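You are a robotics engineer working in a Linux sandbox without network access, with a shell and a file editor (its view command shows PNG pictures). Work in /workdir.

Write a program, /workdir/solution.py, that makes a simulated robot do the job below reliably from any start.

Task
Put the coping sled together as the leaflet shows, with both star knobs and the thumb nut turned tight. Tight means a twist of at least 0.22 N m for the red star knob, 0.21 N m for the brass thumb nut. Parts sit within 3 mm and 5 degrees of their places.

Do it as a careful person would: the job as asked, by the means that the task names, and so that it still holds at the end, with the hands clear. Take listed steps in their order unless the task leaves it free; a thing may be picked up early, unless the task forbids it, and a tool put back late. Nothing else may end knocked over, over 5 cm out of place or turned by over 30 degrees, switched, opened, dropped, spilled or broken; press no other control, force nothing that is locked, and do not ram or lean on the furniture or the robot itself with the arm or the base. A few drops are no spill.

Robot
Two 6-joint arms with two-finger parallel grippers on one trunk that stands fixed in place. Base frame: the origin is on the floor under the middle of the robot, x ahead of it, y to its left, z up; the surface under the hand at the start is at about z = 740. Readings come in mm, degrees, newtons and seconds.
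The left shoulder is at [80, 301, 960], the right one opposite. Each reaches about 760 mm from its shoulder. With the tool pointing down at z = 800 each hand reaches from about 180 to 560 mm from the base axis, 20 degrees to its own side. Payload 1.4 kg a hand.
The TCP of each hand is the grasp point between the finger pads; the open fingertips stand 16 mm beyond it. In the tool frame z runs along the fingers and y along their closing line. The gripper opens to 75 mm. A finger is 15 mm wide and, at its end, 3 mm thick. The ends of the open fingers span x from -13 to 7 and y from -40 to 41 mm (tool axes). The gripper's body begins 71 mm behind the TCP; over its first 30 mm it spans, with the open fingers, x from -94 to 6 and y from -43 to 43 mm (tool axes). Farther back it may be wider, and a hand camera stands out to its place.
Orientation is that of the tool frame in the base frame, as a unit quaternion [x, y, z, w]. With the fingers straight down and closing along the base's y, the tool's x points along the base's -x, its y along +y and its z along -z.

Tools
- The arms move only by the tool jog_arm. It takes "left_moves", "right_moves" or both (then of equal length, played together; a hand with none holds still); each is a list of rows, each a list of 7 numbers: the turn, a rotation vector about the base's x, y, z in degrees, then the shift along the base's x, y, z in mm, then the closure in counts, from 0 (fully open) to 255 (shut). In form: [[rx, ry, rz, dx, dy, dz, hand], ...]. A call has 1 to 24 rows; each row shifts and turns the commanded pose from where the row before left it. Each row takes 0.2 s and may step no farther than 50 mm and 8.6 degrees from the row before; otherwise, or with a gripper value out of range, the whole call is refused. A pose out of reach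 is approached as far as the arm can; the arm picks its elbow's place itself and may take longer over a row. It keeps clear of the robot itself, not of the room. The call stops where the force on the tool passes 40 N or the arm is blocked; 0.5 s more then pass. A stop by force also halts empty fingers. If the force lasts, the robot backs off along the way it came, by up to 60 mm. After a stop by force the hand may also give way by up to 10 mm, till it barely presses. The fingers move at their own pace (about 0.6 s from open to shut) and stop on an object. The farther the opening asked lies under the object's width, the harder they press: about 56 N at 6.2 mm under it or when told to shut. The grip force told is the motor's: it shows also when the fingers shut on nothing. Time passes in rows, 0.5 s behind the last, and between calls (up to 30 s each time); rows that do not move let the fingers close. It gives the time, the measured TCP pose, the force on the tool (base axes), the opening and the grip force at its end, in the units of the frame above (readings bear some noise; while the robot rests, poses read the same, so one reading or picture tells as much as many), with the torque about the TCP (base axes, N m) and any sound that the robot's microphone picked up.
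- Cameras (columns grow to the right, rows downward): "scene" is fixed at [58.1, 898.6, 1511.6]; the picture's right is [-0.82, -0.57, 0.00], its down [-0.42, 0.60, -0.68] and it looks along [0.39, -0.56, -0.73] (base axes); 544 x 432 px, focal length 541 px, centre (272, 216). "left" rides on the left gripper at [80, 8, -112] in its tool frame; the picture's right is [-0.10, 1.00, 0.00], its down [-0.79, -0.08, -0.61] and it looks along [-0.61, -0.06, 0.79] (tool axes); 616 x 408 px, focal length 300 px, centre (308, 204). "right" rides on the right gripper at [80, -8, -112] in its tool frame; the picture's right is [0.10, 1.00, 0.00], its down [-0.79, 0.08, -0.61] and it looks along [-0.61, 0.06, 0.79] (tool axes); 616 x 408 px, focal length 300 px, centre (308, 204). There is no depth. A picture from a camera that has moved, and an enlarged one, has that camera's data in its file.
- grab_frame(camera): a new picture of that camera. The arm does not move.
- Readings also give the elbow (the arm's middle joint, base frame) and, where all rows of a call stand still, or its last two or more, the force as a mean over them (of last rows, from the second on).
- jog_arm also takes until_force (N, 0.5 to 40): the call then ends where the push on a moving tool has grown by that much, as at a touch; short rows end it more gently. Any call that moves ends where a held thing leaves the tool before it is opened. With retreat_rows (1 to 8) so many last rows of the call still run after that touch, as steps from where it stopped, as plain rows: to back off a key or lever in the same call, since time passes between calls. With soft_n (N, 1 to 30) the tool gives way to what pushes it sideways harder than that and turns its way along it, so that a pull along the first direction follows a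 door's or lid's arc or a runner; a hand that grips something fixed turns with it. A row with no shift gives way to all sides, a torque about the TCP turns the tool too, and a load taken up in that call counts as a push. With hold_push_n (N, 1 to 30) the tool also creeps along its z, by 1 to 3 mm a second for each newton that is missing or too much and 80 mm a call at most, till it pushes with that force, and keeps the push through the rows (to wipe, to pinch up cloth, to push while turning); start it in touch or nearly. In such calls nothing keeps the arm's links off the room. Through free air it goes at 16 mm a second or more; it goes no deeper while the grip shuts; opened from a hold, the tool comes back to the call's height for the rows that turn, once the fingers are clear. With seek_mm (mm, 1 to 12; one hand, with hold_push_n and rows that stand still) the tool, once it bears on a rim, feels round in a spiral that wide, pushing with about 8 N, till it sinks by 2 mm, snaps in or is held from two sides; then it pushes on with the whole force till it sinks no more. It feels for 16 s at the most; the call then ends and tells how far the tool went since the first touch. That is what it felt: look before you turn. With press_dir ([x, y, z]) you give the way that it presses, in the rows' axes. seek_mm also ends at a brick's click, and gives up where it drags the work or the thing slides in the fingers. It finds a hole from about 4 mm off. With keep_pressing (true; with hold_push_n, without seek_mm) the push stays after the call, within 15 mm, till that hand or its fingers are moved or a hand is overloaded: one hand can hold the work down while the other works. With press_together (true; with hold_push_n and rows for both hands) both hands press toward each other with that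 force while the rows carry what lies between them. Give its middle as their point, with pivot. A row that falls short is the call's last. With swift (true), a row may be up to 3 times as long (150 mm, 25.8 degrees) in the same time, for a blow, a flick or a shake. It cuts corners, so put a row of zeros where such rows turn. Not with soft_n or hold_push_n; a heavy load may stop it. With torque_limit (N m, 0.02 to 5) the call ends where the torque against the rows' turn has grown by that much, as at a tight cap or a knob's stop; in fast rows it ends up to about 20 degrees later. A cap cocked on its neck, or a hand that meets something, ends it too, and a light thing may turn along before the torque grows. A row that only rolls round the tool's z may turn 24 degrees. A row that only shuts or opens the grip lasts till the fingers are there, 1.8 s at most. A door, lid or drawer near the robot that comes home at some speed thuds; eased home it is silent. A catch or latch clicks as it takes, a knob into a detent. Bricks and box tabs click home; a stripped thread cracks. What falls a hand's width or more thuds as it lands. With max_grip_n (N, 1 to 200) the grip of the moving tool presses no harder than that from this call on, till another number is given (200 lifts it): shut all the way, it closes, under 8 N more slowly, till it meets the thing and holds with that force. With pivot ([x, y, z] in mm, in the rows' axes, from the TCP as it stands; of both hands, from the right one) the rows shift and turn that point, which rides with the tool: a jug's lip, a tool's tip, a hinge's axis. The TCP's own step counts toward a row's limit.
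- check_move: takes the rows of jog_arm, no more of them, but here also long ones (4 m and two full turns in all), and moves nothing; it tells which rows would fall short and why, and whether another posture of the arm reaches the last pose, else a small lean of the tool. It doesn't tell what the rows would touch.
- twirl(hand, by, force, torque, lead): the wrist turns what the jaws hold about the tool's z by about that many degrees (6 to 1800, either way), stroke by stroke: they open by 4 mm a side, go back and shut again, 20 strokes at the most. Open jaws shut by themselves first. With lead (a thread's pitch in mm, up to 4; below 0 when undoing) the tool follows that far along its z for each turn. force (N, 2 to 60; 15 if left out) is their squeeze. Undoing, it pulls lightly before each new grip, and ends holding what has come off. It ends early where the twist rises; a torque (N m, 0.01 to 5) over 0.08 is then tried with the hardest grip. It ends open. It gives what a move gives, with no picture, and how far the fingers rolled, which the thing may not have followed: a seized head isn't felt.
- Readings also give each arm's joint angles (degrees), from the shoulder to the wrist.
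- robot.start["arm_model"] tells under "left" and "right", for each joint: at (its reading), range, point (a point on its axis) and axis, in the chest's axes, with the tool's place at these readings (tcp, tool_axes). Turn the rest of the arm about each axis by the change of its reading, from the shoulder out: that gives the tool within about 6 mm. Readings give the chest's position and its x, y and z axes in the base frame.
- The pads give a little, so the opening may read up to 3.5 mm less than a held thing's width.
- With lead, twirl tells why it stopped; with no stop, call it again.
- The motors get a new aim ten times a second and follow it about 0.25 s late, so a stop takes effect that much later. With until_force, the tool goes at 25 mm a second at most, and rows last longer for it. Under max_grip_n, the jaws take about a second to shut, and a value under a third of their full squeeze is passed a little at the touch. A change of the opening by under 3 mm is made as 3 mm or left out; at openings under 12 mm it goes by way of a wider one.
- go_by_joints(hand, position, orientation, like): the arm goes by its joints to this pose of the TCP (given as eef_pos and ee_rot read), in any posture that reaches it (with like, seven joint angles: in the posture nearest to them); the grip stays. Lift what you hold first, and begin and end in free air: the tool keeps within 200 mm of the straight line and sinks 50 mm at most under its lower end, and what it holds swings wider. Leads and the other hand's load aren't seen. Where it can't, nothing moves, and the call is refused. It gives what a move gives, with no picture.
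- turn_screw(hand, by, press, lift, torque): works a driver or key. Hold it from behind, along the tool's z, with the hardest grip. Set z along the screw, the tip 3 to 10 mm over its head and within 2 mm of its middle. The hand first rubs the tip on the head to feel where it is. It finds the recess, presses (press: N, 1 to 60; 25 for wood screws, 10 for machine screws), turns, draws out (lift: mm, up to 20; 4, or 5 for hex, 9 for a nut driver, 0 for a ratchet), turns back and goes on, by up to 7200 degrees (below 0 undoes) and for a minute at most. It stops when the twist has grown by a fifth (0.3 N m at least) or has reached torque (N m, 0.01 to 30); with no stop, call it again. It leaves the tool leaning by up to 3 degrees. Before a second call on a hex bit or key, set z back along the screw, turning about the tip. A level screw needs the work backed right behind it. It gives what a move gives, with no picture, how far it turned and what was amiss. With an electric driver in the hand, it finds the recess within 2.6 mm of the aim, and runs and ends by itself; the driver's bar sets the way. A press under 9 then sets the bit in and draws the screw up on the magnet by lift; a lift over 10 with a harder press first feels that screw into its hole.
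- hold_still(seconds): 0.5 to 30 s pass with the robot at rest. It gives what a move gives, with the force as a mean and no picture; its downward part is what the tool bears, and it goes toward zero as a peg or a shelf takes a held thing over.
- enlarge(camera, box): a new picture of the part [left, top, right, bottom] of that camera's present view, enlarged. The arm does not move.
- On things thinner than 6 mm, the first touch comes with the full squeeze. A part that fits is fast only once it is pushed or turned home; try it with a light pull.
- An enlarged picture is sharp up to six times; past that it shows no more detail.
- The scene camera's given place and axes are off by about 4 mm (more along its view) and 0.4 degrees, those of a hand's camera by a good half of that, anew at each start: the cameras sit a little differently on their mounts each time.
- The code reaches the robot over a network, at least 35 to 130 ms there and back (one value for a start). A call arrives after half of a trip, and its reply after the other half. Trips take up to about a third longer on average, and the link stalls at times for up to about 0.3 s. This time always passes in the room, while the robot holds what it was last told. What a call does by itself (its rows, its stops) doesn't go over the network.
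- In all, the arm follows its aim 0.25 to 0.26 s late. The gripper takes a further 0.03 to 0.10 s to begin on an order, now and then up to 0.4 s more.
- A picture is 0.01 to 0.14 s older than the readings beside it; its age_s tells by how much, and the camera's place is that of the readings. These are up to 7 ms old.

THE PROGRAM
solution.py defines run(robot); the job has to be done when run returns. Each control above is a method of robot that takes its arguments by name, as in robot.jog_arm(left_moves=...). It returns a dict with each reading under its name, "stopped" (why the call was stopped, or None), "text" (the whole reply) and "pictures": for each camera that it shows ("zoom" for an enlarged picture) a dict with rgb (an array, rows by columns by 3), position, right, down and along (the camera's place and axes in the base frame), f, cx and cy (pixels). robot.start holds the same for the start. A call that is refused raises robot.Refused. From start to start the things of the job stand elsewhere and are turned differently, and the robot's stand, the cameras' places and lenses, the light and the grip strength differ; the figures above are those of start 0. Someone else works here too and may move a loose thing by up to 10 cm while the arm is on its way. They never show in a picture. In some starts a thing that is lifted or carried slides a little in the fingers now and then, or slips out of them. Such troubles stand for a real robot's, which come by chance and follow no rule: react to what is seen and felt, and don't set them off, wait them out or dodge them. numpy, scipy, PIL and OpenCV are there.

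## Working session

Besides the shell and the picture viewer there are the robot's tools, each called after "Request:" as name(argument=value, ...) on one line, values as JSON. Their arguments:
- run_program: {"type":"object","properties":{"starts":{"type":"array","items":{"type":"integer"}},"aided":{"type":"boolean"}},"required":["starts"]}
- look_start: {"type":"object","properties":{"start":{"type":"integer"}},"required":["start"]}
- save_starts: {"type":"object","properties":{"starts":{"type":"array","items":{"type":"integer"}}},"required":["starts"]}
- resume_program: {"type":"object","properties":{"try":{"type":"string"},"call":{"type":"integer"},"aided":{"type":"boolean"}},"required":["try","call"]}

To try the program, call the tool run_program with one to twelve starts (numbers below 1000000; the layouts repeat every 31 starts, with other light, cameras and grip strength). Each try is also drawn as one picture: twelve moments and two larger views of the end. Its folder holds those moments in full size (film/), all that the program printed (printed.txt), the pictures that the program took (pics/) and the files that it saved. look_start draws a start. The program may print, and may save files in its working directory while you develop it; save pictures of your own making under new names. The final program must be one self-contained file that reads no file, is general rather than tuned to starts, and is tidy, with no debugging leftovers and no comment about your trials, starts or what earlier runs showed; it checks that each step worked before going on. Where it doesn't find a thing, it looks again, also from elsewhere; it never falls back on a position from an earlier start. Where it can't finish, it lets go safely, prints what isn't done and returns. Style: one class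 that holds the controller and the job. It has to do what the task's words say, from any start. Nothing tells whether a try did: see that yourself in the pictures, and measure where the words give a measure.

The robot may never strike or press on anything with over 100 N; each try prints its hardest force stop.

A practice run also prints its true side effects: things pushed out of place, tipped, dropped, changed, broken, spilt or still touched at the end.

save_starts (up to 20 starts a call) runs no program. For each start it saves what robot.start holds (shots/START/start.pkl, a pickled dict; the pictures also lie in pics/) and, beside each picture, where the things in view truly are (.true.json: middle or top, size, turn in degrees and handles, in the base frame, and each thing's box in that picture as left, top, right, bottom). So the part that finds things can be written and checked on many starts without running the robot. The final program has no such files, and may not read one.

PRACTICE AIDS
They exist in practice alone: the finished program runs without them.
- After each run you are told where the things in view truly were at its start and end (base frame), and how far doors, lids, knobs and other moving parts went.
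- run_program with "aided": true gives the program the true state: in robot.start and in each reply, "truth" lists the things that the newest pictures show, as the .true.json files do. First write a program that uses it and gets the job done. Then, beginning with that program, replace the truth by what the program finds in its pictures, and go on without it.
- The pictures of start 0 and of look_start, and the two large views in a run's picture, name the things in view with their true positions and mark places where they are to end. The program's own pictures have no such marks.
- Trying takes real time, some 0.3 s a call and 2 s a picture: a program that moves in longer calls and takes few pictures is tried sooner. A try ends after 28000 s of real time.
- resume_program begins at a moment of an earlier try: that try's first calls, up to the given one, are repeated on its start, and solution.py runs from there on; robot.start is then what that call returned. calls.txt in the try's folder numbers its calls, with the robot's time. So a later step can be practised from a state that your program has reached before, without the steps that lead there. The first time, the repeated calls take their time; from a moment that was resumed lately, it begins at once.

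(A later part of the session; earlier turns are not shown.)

View /tmp/m.png

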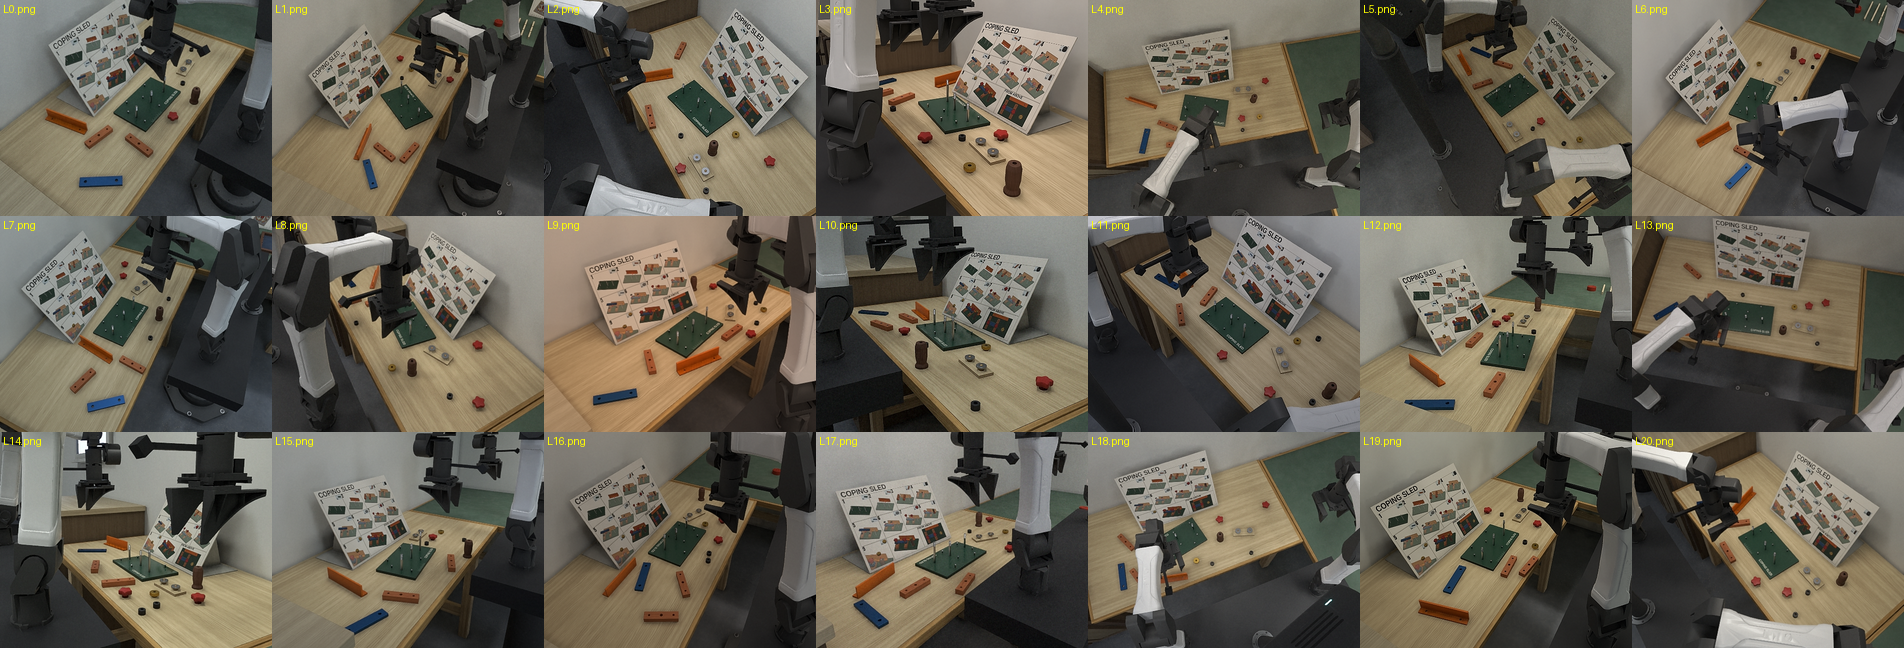

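```bash
cd /workdir; wc -l src/*.py; cat src/a_geom.py src/b_shape.py src/c_vis.py
```

```text
   200 src/a_geom.py
   133 src/b_shape.py
   300 src/c_vis.py
   246 src/d_models.py
   170 src/m_motion.py
   127 src/n_sight.py
    96 src/o_plan.py
   117 src/p_survey.py
   167 src/q_grasp.py
   373 src/r_handle.py
   113 src/s_screw.py
    90 src/t_arrange.py
   115 src/u_job.py
  2247 total
"""Assembles the coping sled with two soft arms, guided by the cameras on the hands.

Lengths are in mm and angles in degrees; a pose is a 4 x 4 matrix.
"""
from contextlib import suppress
from itertools import product

import cv2
import numpy as np
from scipy import ndimage
from scipy.linalg import block_diag
from scipy.spatial import ConvexHull, cKDTree
from scipy.spatial.transform import Rotation

norm = np.linalg.norm
inv = np.linalg.inv
TABLE = 740.0


class Record:
    """A bundle of named values."""

    def __init__(self, **values):
        self.__dict__.update(values)


# ---------------------------------------------------------------- poses

def shift(x, y=None, z=0.0):
    pose = np.eye(4)
    pose[:3, 3] = x if y is None else (x, y, z)
    return pose


def turn(axis, angle):
    c, s = np.cos(np.radians(angle)), np.sin(np.radians(angle))
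    i, j = {"x": (1, 2), "y": (2, 0), "z": (0, 1)}[axis]
    pose = np.eye(4)
    pose[i, i], pose[i, j], pose[j, i], pose[j, j] = c, -s, s, c
    return pose


def from_vector(v):
    """Pose of [rotation vector, shift]."""
    pose = shift(v[3:])
    pose[:3, :3] = cv2.Rodrigues(np.radians(np.asarray(v[:3], float)))[0]
    return pose


def to_vector(pose):
    return np.r_[Rotation.from_matrix(pose[:3, :3]).as_rotvec(degrees=True), pose[:3, 3]]


def apply(pose, points):
    return np.asarray(points, float) @ pose[:3, :3].T + pose[:3, 3]


def gap(a, b):
    """The turn and the shift, in base axes, that take pose a to pose b."""
    return np.r_[to_vector(b @ inv(a))[:3], b[:3, 3] - a[:3, 3]]


def on_table(x, y, yaw=0.0, z=0.0):
    return shift(x, y, TABLE + z) @ turn("z", yaw)


def yaw_of(pose):
    return np.degrees(np.arctan2(pose[1, 0] - pose[0, 1], pose[0, 0] + pose[1, 1]))


def lean_of(pose):
    return np.degrees(np.arccos(np.clip(pose[2, 2], -1, 1)))


def levelled(pose):
    return shift(pose[:3, 3]) @ turn("z", yaw_of(pose))


def apart(a, b):
    """The distance between two poses along the table."""
    return norm(a[:2, 3] - b[:2, 3])


def wrap(angle, period=360.0):
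    return (angle + period / 2) % period - period / 2


def unit(v):
    return v / np.maximum(norm(v, axis=-1, keepdims=True), 1e-9)


def between(a, b, share):
    """The pose that share of the way from a to b."""
    step = to_vector(inv(a) @ b)
    return a @ from_vector(step * share)


# ---------------------------------------------------------------- arm kinematics

SIDE = {"left": 1, "right": -1}
DOWN = turn("y", 180)
WRIST_TO_TCP = np.array([44.0, 0.0, 166.3])
UPPER_ARM, FOREARM = 264.0, np.hypot(245.0, 60.0)
ELBOW_BEND = np.degrees(np.arctan2(60.0, 245.0))
JOINT_LOW = np.array([-110.0, -20, 24, -85, -80, -115])
JOINT_HIGH = np.array([110.0, 112, 160, 85, 80, 115])
LEAD_ROOM = np.array([2.5, 2.5, 0, 2.5, 2.5, 2.5])
BENT = 28.0  # with a straighter elbow, its friction reads as a force that may stop the robot
ASTRAY = 2.0  # a joint this far from where it should rest is blocked, or the robot has reset its command
FRICTION = np.array([0.42, 1.75, 0.95, 1.05, 1.05, 0.85])
STIFFNESS = np.array([1.1, 0.7, 0.6, 0.14, 0.14, 0.14])  # N m for each degree that a joint trails
# An arm's errors: six joint offsets, six joints' play, two sags, and the lean and shift of its root.
ERROR_MEAN = np.array([0, 0.8, 0, 0, 0, 0, 0.19, 0.08, 0.04, 0.11, 0.18, 0.11, 0.2, 1.3, 0, -1, 0, 0, 0])
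ERROR_SPREAD = np.array([0.4, 0.5, 1.2, 2.5, 2.5, 3, *[0.04] * 6, 0.3, 0.4, 0.2, 0.3, 20, 20, 20])


def joint_frames(root, q):
    """Frames of the six joints (swing, shoulder, elbow, pitch, roll, spin) and of the tool."""
    frames = [root @ turn("z", q[0])]
    for offset, axis, angle in (((20, 0, 0), "y", q[1]), ((0, 0, UPPER_ARM), "y", q[2] - 90),
                                ((245, 0, 60), "y", q[3] - 90), ((0, 0, -74), "x", q[4]),
                                ((0, 0, 0), "z", q[5])):
        frames.append(frames[-1] @ shift(*offset) @ turn(axis, angle))
    return frames + [frames[-1] @ DOWN @ shift(WRIST_TO_TCP)]


def forward(root, q):
    return joint_frames(root, q)[-1]


def inverse(root, pose):
    """Joint angles for a tool pose, elbow up; None beyond the arm's length."""
    pose = inv(root) @ pose
    wrist = apply(pose, -WRIST_TO_TCP)
    swing = np.degrees(np.arctan2(wrist[1], wrist[0]))
    m = turn("z", -swing) @ pose @ DOWN
    pitch = np.arctan2(m[0, 2], m[2, 2])
    roll, spin = np.degrees([np.arcsin(np.clip(-m[1, 2], -1, 1)), np.arctan2(m[1, 0], m[1, 1])])
    out, up = np.hypot(*wrist[:2]) - 20 + 74 * np.sin(pitch), wrist[2] + 74 * np.cos(pitch)
    cosine = (out ** 2 + up ** 2 - UPPER_ARM ** 2 - FOREARM ** 2) / (2 * UPPER_ARM * FOREARM)
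    if abs(cosine) > 1:
        return None
    bend = np.arccos(cosine)
    lift = np.degrees(np.arctan2(out, up) - np.arctan2(FOREARM * np.sin(bend), UPPER_ARM + FOREARM * cosine))
    elbow = np.degrees(bend) + ELBOW_BEND
    return np.array([swing, lift, elbow, np.degrees(pitch) + 180 - lift - elbow, roll, spin])


def jacobian(root, q):
    """The tool's turn (degrees) and shift (mm) in base axes for one degree of each joint."""
    frames = joint_frames(root, q)
    axes = np.array([frame[:3, axis] for frame, axis in zip(frames, (2, 1, 1, 1, 0, 2))])
    levers = frames[-1][:3, 3] - np.array([frame[:3, 3] for frame in frames[:6]])
    return np.vstack([axes.T, np.radians(np.cross(axes, levers)).T])


def tool_pose(point, yaw, tilt=0.0):
    """Fingers down at a point; tilt swings the fingertips forward, away from the camera."""
    return shift(point) @ turn("z", yaw) @ turn("y", -tilt) @ DOWN


def tool_reading(reply, hand):
    pose = shift(reply[hand + "_eef_pos"])
    pose[:3, :3] = Rotation.from_quat(reply[hand + "_ee_rot"]).as_matrix()
    return pose


def refine(root, q, pose, doubt=0.04):
    """Joint angles that agree best with both the rounded joint readings and the pose reading."""
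    rates = jacobian(root, q) / 0.05
    return q + np.linalg.solve(rates.T @ rates + np.eye(6) / doubt ** 2, rates.T @ gap(forward(root, q), pose) / 0.05)


def weight_on_joints(q):
    """How the arm's weight on the shoulder and on the wrist's pitch differs from the usual."""
    return np.sin(np.radians(q[1])) - 0.7, np.sin(np.radians(q[1] + q[2] + q[3])) - 0.26


def friction_scale(q):
    """The shoulder's friction grows with its load."""
    return np.array([1, 0.66 + 0.58 * np.sin(np.radians(q[1])), 1, 1, 1, 1])


def subdivided(path, step):
    """Joint angles along a path, at most a step apart."""
    return np.vstack([np.linspace(a, b, int(np.abs(b - a).max() / step) + 1, endpoint=False)
                      for a, b in zip(path, path[1:])] + [path[-1]])


def timed(root, path, pace):
    """Joint angles for each row along a path, with a gentle start and end."""
    path = subdivided(path, 8)
    poses = [forward(root, q) for q in path]
    steps = np.array([gap(a, b) for a, b in zip(poses, poses[1:])])
    needs = norm(steps[:, :3], axis=1) / 7.5, norm(steps[:, 3:], axis=1) / 42, np.abs(np.diff(path[:, 2])) / 9
    rows = np.r_[0, np.cumsum(np.max(needs, 0) + 1e-6)]
    count = int(rows[-1] / pace + min(2.5, 1 + 3 * rows[-1] / pace))
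    speed = np.minimum(1, np.minimum(np.arange(count) + 1, count - np.arange(count) - 0.4) / 2.0)
    times = np.cumsum(speed) / speed.sum() * rows[-1]
    return np.array([np.interp(times, rows, joint) for joint in path.T]).T


# ---------------------------------------------------------------- shapes

# Edges are: the outline of a coloured body, the rim of a coloured face, the rim of a hole, the outline of bare metal,
# and the edges of a tall face, which takes the colour of the table where it is seen nearly edge-on.
OUTLINE, FACE, HOLE, METAL, WALL = range(5)


def ring(radius, z, count=24, centre=(0.0, 0.0)):
    a = np.arange(count) * 2 * np.pi / count
    return np.c_[centre[0] + radius * np.cos(a), centre[1] + radius * np.sin(a), np.full(count, z)]


def solid(points):
    """A convex body, as its corners and its planes."""
    points = np.asarray(points, float)
    faces = ConvexHull(points)
    return Record(points=points[faces.vertices], planes=np.unique(faces.equations.round(4), axis=0))


def moved(bodies, pose):
    """Copies of convex bodies at a pose."""
    return [Record(points=apply(pose, body.points), planes=body.planes @ inv(pose)) for body in bodies]


def piece(edges=(), rings=(), solids=()):
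    """Edges: point, tangent, the two faces' normals, group. Rings: centre, radius, normal, group."""
    return Record(edges=np.array(edges, float).reshape(-1, 13), rings=np.array(rings, float).reshape(-1, 7),
                  solids=list(solids))


def laid(shape, frame):
    """A shape that stands at a pose in its new frame."""
    return Record(**{**vars(shape), "solids": moved(shape.solids, frame)}, whole=shape, frame=frame)


def join(*pieces):
    return piece(np.vstack([p.edges for p in pieces]), np.vstack([p.rings for p in pieces]),
                 [s for p in pieces for s in p.solids])


def line(a, b, normal_1, normal_2, step, group):
    count = int(norm(b - a) / step + 0.3)
    return [[*(a + (b - a) * (i + 0.5) / count), *unit(b - a), *normal_1, *normal_2, group] for i in range(count)]


def circle(centre, radius, z, normal_1, normal_2, group, count=48):
    """The two normals are given as (radial, upward)."""
    rows = []
    for c, s, _ in ring(1, 0, count):
        normals = [unit(np.array([n[0] * c, n[0] * s, n[1]])) for n in (normal_1, normal_2)]
        rows.append([centre[0] + radius * c, centre[1] + radius * s, z, -s, c, 0, *normals[0], *normals[1], group])
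    return rows


def hull(points, step=2.5, group=OUTLINE):
    """A convex body with flat faces."""
    points, edges = np.array(points, float), []
    faces = ConvexHull(points)
    for i, corners in enumerate(faces.simplices):
        for k, j in enumerate(faces.neighbors[i]):
            if j > i and norm(faces.equations[i] - faces.equations[j]) > 1e-3:
                edges += line(*points[np.delete(corners, k)], *faces.equations[[i, j], :3], step, group)
    return piece(edges, solids=[solid(points)])


def block(x, y, z, chamfer=0.0, step=2.5, group=OUTLINE):
    """A box between the limits x, y and z."""
    corners = np.array([(a, b, c) for a in x for b in y for c in z], float)
    inward = np.sign(corners.mean(0) - corners) * chamfer
    return hull(np.vstack([corners + inward * (1 - axis) for axis in np.eye(3)]), step, group)


def lathe(profile, centre=(0.0, 0.0), group=OUTLINE, count=48, step=1.5, splits=()):
    """A round body from its (radius, z) profile, bottom to top; convex between the split indices."""
    profile = np.array(profile, float)
    slopes = np.diff(profile, axis=0)
    normals = np.vstack([[0, -1], unit(np.c_[slopes[:, 1], -slopes[:, 0]]), [0, 1]])
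    edges, rings = [], []
    for i, (radius, z) in enumerate(profile):
        if normals[i, 0] * normals[i + 1, 1] - normals[i, 1] * normals[i + 1, 0] > 0:
            edges += circle(centre, radius, z, normals[i], normals[i + 1], group, count)
    for start, slope, normal in zip(profile, slopes, normals[1:]):
        n = int(norm(slope) / step)
        for radius, z in start + np.outer((np.arange(n) + 0.5) / max(n, 1), slope):
            rings.append([*centre, z, radius, *normal, group])
    cuts = [0, *splits, len(profile) - 1]
    solids = [solid(np.vstack([ring(r, z, 16, centre) for r, z in profile[a:b + 1]])) for a, b in zip(cuts, cuts[1:])]
    return piece(edges, rings, solids)


def holes(centres, radius, z, count=24):
    return piece([row for centre in centres for row in circle(centre, radius, z, (0, 1), (-1, 0), HOLE, count)])


def star(profile, depth, lobes=5, count=100):
    """A body whose (radius, z) profile swells and shrinks by a depth from lobe to lobe."""
    profile, a = np.array(profile, float), np.arange(count) * 2 * np.pi / count
    slopes = np.diff(profile, axis=0)
    normals = np.vstack([[0, -1], unit(np.c_[slopes[:, 1], -slopes[:, 0]]), [0, 1]])
    levels = [ring(radius + depth * np.cos(lobes * a), z, count) for radius, z in profile]
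    edges = []
    for points, below, above in zip(levels, normals, normals[1:]):
        along = unit(np.roll(points, -1, 0) - np.roll(points, 1, 0))
        out = np.cross(along, (0, 0, 1))
        edges.append(np.c_[points, along, out * below[0] + (0, 0, below[1]), out * above[0] + (0, 0, above[1]),
                           np.full(count, OUTLINE)])
    axis = [(0, 0, profile[0, 1]), (0, 0, profile[-1, 1])]
    span = np.arange(-count // lobes // 2, count // lobes // 2 + 1, 2)
    return piece(np.vstack(edges), solids=[solid(np.vstack([axis] + [level[span + k] for level in levels]))
                                           for k in range(0, count, count // lobes)])


def skin(bodies, step=4.0):
    """Points spread over the faces of convex bodies."""
    points = []
    for body in bodies:
        for a, b, c in body.points[ConvexHull(body.points).simplices]:
            n = int(max(norm(b - a), norm(c - a), norm(c - b)) / step) + 1
            i, j = np.triu_indices(n + 1)
            points.append(a + np.outer(i, b - c) / n + np.outer(j, c - a) / n)
    points = np.vstack(points)
    return points[np.unique((points / step).round(), axis=0, return_index=True)[1]]


def distance(points, bodies, limit=40.0):
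    """How near some points come to convex bodies, up to a limit; negative inside them."""
    for body in bodies:
        near = points[((points > body.points.min(0) - limit) & (points < body.points.max(0) + limit)).all(1)]
        if len(near):
            limit = min(limit, (near @ body.planes[:, :3].T + body.planes[:, 3]).max(1).min())
    return limit


# ---------------------------------------------------------------- pictures

EDGE_SWELL = 0.15
CELL = 5.0
GRID = np.stack(np.meshgrid(np.arange(130, 950, CELL), np.arange(-620, 820, CELL), [TABLE], indexing="ij"), -1)[:, :, 0]


def read_picture(picture):
    axes = np.array([picture["right"], picture["down"], picture["along"]], float).T
    pose = shift(picture["position"])
    pose[:3, :3] = Rotation.from_matrix(axes).as_matrix()
    raw = np.asarray(picture["rgb"], np.float32)
    return Record(raw=raw, pose=pose, f=picture["f"], centre=np.array([picture["cx"], picture["cy"]]),
                  size=np.array(raw.shape[1::-1]))


def project(view, points):
    """Pixels of points given in the camera's frame."""
    return points[..., :2] / np.maximum(points[..., 2:], 1.0) * view.f + view.centre


def on_plane(view, camera, pixels, height):
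    """Where the rays through pixels meet a level plane above the table; far away if they do not."""
    rays = np.c_[(pixels - view.centre) / view.f, np.ones(len(pixels))] @ camera[:3, :3].T
< truncated lines 375-394 >
...  rate = (points - eye) @ normals.T
        with np.errstate(divide="ignore", invalid="ignore"):
            cross = -start / rate
        enter = np.where(rate < 0, cross, 0).max(1)
        leave = np.where(rate > 0, cross, 1).min(1).clip(max=1)
        result |= enter < leave
    return result


def contour(shape, pose, blockers=()):
    """Visible edge points of a shape, with outward normals and groups; pose and blockers in the camera's frame."""
    if hasattr(shape, "whole"):
        points, normals, groups = contour(shape.whole, pose @ shape.frame, blockers)
        return apply(shape.frame, points), normals @ shape.frame[:3, :3].T, groups
    eye, e = inv(pose)[:3, 3], shape.edges
    ray = unit(eye - e[:, :3])
    facing = np.c_[(ray * e[:, 6:9]).sum(1), (ray * e[:, 9:12]).sum(1)]
    is_rim = np.isin(e[:, 12], (FACE, HOLE))
    grazed = (e[:, 12] == WALL) & ((facing > 0) & (facing < 0.16)).any(1)
    keep = np.where(is_rim, facing[:, 0] > 0, grazed | (facing.prod(1) < 0))
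    normal = unit(np.cross(e[:, 3:6], ray))
    normal *= np.where((normal * (e[:, 9:12] + e[:, 6:9] * ~is_rim[:, None])).sum(1) < 0, -1, 1)[:, None]
    points, normals, groups = [e[keep, :3]], [normal[keep]], [np.where((e[:, 12] == WALL) & ~grazed, OUTLINE, e[:, 12])[keep]]
    r = shape.rings
    towards = eye[:2] - r[:, :2]
    cosine = (r[:, 3] * r[:, 4] + (r[:, 2] - eye[2]) * r[:, 5]) / (r[:, 4] * norm(towards, axis=1) + 1e-9)
    r, towards, cosine = (a[np.abs(cosine) < 1] for a in (r, towards, cosine))
    for sign in (1, -1):
        a = np.arctan2(towards[:, 1], towards[:, 0]) + sign * np.arccos(cosine)
        radial = np.c_[np.cos(a), np.sin(a)]
        points.append(np.c_[r[:, :2] + r[:, 3:4] * radial, r[:, 2]])
        normals.append(np.c_[r[:, 4:5] * radial, r[:, 5]])
        groups.append(r[:, 6])
    points, normals, groups = np.vstack(points), np.vstack(normals), np.concatenate(groups).astype(int)
    beside = points + 0.3 * normals * (groups != HOLE)[:, None]
    keep = ~hidden(beside + (beside - eye) * (groups == OUTLINE)[:, None], eye, shape.solids, -0.1)
    keep[keep] = ~hidden(apply(pose, points[keep]), np.zeros(3), blockers, 1.5)
    return points[keep], normals[keep], groups[keep]


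def wood_colour(views):
    """The table's colour in one camera's views."""
    rgb = np.vstack([view.raw[::4, ::4].reshape(-1, 3) for view in views]) + 1
    warm, yellow = rgb[:, 0] / rgb[:, 1], rgb[:, 1] / rgb[:, 2]
    bright = rgb[:, 1] > 0.6 * np.percentile(rgb[:, 1], 90)
    return np.median(rgb[bright & (warm > 0.97) & (warm < 1.35) & (yellow > 1.12) & (yellow < 1.55)], axis=0)


def hues(rgb):
    """The redness, the yellowness and the brightness of colours given as shares of the table's colour."""
    logs = np.log(rgb + 0.04)
    return np.stack([logs[..., 0] - logs[..., 1], logs[..., 1] - logs[..., 2], logs.max(-1)], -1)


def colour_mask(names, rgb):
    """Which colours belong to one of some classes."""
    values, limits = hues(rgb), [np.array(COLOURS[name]).T for name in names.split()]
    return np.any([((values > low) & (values < high)).all(-1) for low, high in limits], axis=0)


def belonging(profiles, colour):
    """For colours sampled from inside a body to outside it: how likely each is the body's own."""
    size, half = (32, 32, 16), profiles.shape[1] // 2
    cells = (hues(profiles) / (0.06, 0.08, 0.27) + (14, 14, 12)).astype(int)
    cells = np.ravel_multi_index(np.moveaxis(cells, -1, 0), size, mode="clip")
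    named = colour_mask(colour, profiles)
    own, other = (ndimage.gaussian_filter(np.bincount(cells[:, side].ravel(), weights[:, side].ravel(),
                                                      np.prod(size)).reshape(size), 0.7).ravel()[cells]
                  for side, weights in ((slice(half - 1), 0.4 + named), (slice(half + 2, None), 1.2 - named)))
    return (own + 0.01) / (own + other + 0.02)


def find_edges(view, pixels, outward, reach, colour, outline):
    """Along each normal: the offset of the likeliest edge, and how far to trust it."""
    step = max(0.5, reach / 12)
    offsets = np.arange(-int(reach / step) - 5, int(reach / step) + 6) * step
    image = cv2.GaussianBlur(view.image, (0, 0), max(0.6, 0.8 * step))
    across = pixels[:, None] + offsets[None, :, None] * outward[:, None]
    sideways = outward[:, None, ::-1] * (1.2, -1.2)
    profile = sum(sample(image, across + k * sideways) for k in (-1, 0, 1)) / 3
    slope = norm(profile[:, 2:] - profile[:, :-2], axis=2) / (2 * step)
    low, middle, high = slope[:, 3:-5], slope[:, 4:-4], slope[:, 5:-3]
    trust = np.minimum(middle * max(step, 1) / (0.02 + 0.05 * profile[:, 5:-5].mean(2)), 1)
    if outline.any():
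        own = belonging(profile[outline], colour)
        trust[outline] *= np.clip(0.8 * (own[:, :-10] + own[:, 2:-8] - own[:, 8:-2] - own[:, 10:]), 0.04, 1)
    score = trust * middle ** 0.5 * ((middle >= low) & (middle >= high)) * np.exp(-(offsets[5:-5] / reach) ** 2)
    best = np.arange(len(pixels)), score.argmax(1)
    peak = 0.5 * (low[best] - high[best]) / np.minimum(low[best] - 2 * middle[best] + high[best], -1e-6)
    return offsets[5:-5][best[1]] + step * peak.clip(-1, 1), trust[best] * (score[best] > 0)


def match_edges(shape, colour, views, pose, blockers, reach):
    """For a shape's edge points: the point, the plane of sight that it should lie in, trust, noise, group."""
    points, normals, groups = contour(shape, pose, blockers)
    seen, matches = apply(pose, points), [np.zeros((0, 9))]
    for view in views:
        pixels = project(view, seen)
        keep = in_frame(view, pixels, 3) & (seen[:, 2] > 20) & ((groups <= FACE) | (reach < 2.5))
        if keep.any():
            scale = view.f / np.median(seen[keep, 2])
            outward, outline = unit((normals[keep] @ pose[:3, :3].T)[:, :2]), groups[keep] <= FACE
            offset, trust = find_edges(view, pixels[keep], outward, max(2.0, reach * scale), colour, outline)
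            edge = (pixels[keep] + offset[:, None] * outward - view.centre) / view.f
            noise = np.full(len(trust), np.hypot(0.35 / scale, reach / 7))
            matches.append(np.c_[points[keep], unit(np.c_[outward, -(outward * edge).sum(1)]), trust, noise, groups[keep]])
    return np.vstack(matches)


def fit(shape, colour, views, prior, spread, blockers=(), reach=6.0, start=None, riders=()):
    """Fits a shape's edges to views from one camera place, with a Gaussian prior on its pose in that camera.

    Riders are parts seated on it, whose edges count too. Gives the pose, its covariance, how many points of the
    outline agree with it, their share of the whole outline and their share of the edges that face along x.
    """
    pose, firmness = prior if start is None else start, inv(block_diag(spread, np.eye(5) * EDGE_SWELL ** 2))
    for reach in [*np.geomspace(reach, 1.0, int(np.log(reach) / 0.45) + 2), 0.8]:
        solids = {rider: moved(rider.kind.shape.solids, pose @ rider.seat) for rider in riders}
        matches = [match_edges(shape, colour, views, pose, sum(solids.values(), list(blockers)), reach)]
        for rider in riders:
            if rider.kind.span:
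                others = sum((solids[other] for other in riders if other is not rider), list(blockers))
                m = match_edges(rider.kind.shape, rider.kind.rim, views, pose @ rider.seat, others, max(reach, 1.5))
                matches.append(np.c_[apply(rider.seat, m[:, :3]), m[:, 3:6], m[:, 6], np.hypot(m[:, 7], 0.5), m[:, 8]])
        points, planes, (trust, noise, groups) = (m := np.vstack(matches))[:, :3], m[:, 3:6], m[:, 6:].T
        outline, swells, swell = 1.0 * (groups <= FACE), np.eye(5)[groups.astype(int)], np.zeros(5)
        for _ in range(3):
            miss = (apply(pose, points) * planes).sum(1) + swells @ swell
            local = planes @ pose[:3, :3]
            rates = np.c_[np.radians(np.cross(points, local)), local, swells]
            weight = trust / (1 + (miss / noise) ** 2 / 2) / (2 * noise) ** 2
            information = rates.T * weight @ rates + firmness
            pull = rates.T @ (weight * miss) + firmness @ np.r_[to_vector(inv(prior) @ pose), swell]
            step = -np.linalg.solve(information, pull)
            pose, swell = pose @ from_vector(step[:6]), swell + step[6:]
        agreeing = (np.abs(miss) < 2.5 * noise + 0.35 * (groups == FACE)) * (trust > 0.4)
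        count, lengthwise = agreeing @ outline, local[:, 0] ** 2
        share, ends = count / max(outline.sum(), 1), agreeing @ lengthwise / max(lengthwise.sum(), 1)
    return Record(pose=pose, spread=inv(information)[:6, :6], swell=swell, count=count, share=share, ends=ends)


def fit_part(kind, view, prior, spread, blockers, reach):
    """Fits a part; until nearly all of its edges agree, it is tried again from poses round the expected one."""
    best = first = fit(kind.shape, kind.rim, [view], prior, spread, blockers, reach)
    nearer = shift(-7 * unit(prior[:3, 3]))
    if kind.span:
        starts = [depth @ prior @ shift(slide, 0) for slide in (0, 5, -5, 12, -12, 20, -20)
                  for depth in (np.eye(4), nearer, inv(nearer))][1:]
    else:
        starts = [shift(step) @ prior for step in ring(4, 0, 4)]
    for start in starts:
        if first.share > 0.25 and best.share + best.ends < 1.85:
            found = fit(kind.shape, kind.rim, [view], prior, spread, blockers, 4, start)
            best = found if found.share + found.ends > best.share + best.ends + 0.04 else best
    best.share = min(best.share, best.ends + 0.3)
    return best


def fit_lying(kind, view, prior, spread, blockers, reach):
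    """Fits a loose part; the guard may lie either way round."""
    found = fit_part(kind, view, prior, spread, blockers, reach)
    if kind is GUARD and found.share + found.ends < 1.85:
        other = fit_part(kind, view, prior @ shift(0, 3.5) @ turn("z", 180), spread, blockers, reach)
        return other if other.share + other.ends > found.share + found.ends + 0.1 else found
    return found


def silhouette(view, bodies, grow=0):
    """The pixels that convex bodies cover, each given by its corners in the camera's frame."""
    mask = np.zeros(view.size[::-1], np.uint8)
    for points in bodies:
        points = points[points[:, 2] > 5]
        if len(points) > 2:
            corners = cv2.convexHull(((project(view, points).clip(-4000, 4000) - 0.5) * 8).astype(np.int32))
            cv2.fillConvexPoly(mask, corners, 1, shift=3)
    return cv2.dilate(mask, np.ones((2 * grow + 1,) * 2, np.uint8)) > 0


def plan_view(view, camera, mask, height):
    """A mask's values over the grid of the table, at a height; 0 where the view does not show the cell."""
    seen = apply(inv(camera), GRID + (0, 0, height))
    pixels = project(view, seen)
    values = sample(np.where(view.hand, 0, mask).astype(np.float32), pixels)
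    return values * (in_frame(view, pixels) & (seen[..., 2] > 20))


def match_rectangle(inner, outer, half_size, depth, yaws):
    """The score and the pose of the rectangle with the most of one plan inside its edge and of another outside."""
    reach = int(norm(half_size) / CELL) + 7
    cells = np.mgrid[-reach:reach + 1, -reach:reach + 1].transpose(1, 2, 0) * CELL
    best = (-1, None)
    for yaw in yaws:
        beyond = (np.abs(cells @ turn("z", yaw)[:2, :2]) - half_size).max(2)
        inside, around = (((beyond >= low) & (beyond < high)).astype(np.float32) for low, high in ((-depth, 0), (0, 22)))
        score = np.sqrt(cv2.filter2D(inner, -1, inside / inside.sum(), borderType=0).clip(0)
                        * cv2.filter2D(outer, -1, around / around.sum(), borderType=0).clip(0))
        i, j = np.unravel_index(score.argmax(), score.shape)
        if score[i, j] > best[0]:
            best = score[i, j], on_table(*GRID[i, j, :2], yaw)
    return best


def match_base(view, camera, against=None):
    """Matches a green rectangle on wood; all else counts against its inside, or only one colour if that is named."""
    green, wood = (1.0 * colour_mask(name, view.image) for name in ("green", "wood"))
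    inner = green - (1 - green if against is None else colour_mask(against, view.image))
    return match_rectangle(plan_view(view, camera, inner, 10), plan_view(view, camera, wood - green, 10),
                           (125, 75), 75, range(0, 180, 5))


def wood_around(view, shape, pose):
    """The share of wood in the 5 mm round a shape whose pose in the camera is given."""
    bodies = [apply(pose, body.points) for body in shape.solids]
    around = silhouette(view, bodies, int(5 * view.f / pose[2, 3]) + 2) & ~silhouette(view, bodies, 2) & ~view.hand
    return colour_mask("woody", view.image[around]).mean() if around.any() else 0.0


def cropped(view, corner, size, scale):
    return Record(f=view.f * scale, centre=(view.centre - corner) * scale, size=np.ceil(size * scale).astype(int))


def match_blobs(view, camera, kind, level):
    """Poses at a level over the table in which a kind of part would fill a patch of its colour, each with its overlap."""
    mask = cv2.morphologyEx((colour_mask(kind.colour, view.image) & ~view.hand).astype(np.uint8), cv2.MORPH_CLOSE,
                            np.ones((3, 3)))
    mask = cv2.morphologyEx(mask, cv2.MORPH_OPEN, np.ones((3, 3)))
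    count, labels, boxes, centres = cv2.connectedComponentsWithStats(mask)
    matches, middle = [], level + kind.height / 2
    for i in np.flatnonzero(boxes[1:, 4] > 40) + 1:
        point = on_plane(view, camera, centres[i:i + 1], middle)[0]
        per_mm = view.f / apply(inv(camera), point)[2]
        if not 0.1 < boxes[i, 4] / per_mm ** 2 / kind.area < 2.2:
            continue
        corner = boxes[i, :2] + boxes[i, 2:4] / 2 - kind.radius * 1.7 * per_mm
        scale = 70 / (kind.radius * 3.4 * per_mm)
        crop = cropped(view, corner, np.full(2, 70 / scale), scale)
        pixels = np.dstack(np.meshgrid(*[np.arange(n) + 0.5 for n in crop.size]))
        source = pixels / scale + corner
        shown = in_frame(view, source) & (sample(view.hand.astype(np.float32), source) == 0)
        blob = (sample((labels == i).astype(np.float32), source) > 0.5) & shown
        best = (0.45, None)
        for yaw in np.arange(0, kind.period or 1, 9):
            pose = on_table(*point[:2], yaw, level)
            for _ in range(3):
                cover = silhouette(crop, [apply(inv(camera) @ pose, body.points) for body in kind.shape.solids])
                seen = cover & shown
                if not (seen & blob).any():
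                    break
                overlap = (seen & blob).sum() / (seen | blob).sum() * min(1, 1.6 * seen.sum() / cover.sum())
                best = max(best, (overlap, pose), key=lambda match: match[0])
                ends = on_plane(crop, camera, np.array([pixels[seen].mean(0), pixels[blob].mean(0)]), middle)
                pose = shift(ends[1] - ends[0]) @ pose
        if best[1] is not None:
            matches.append(best)
    return matches
```

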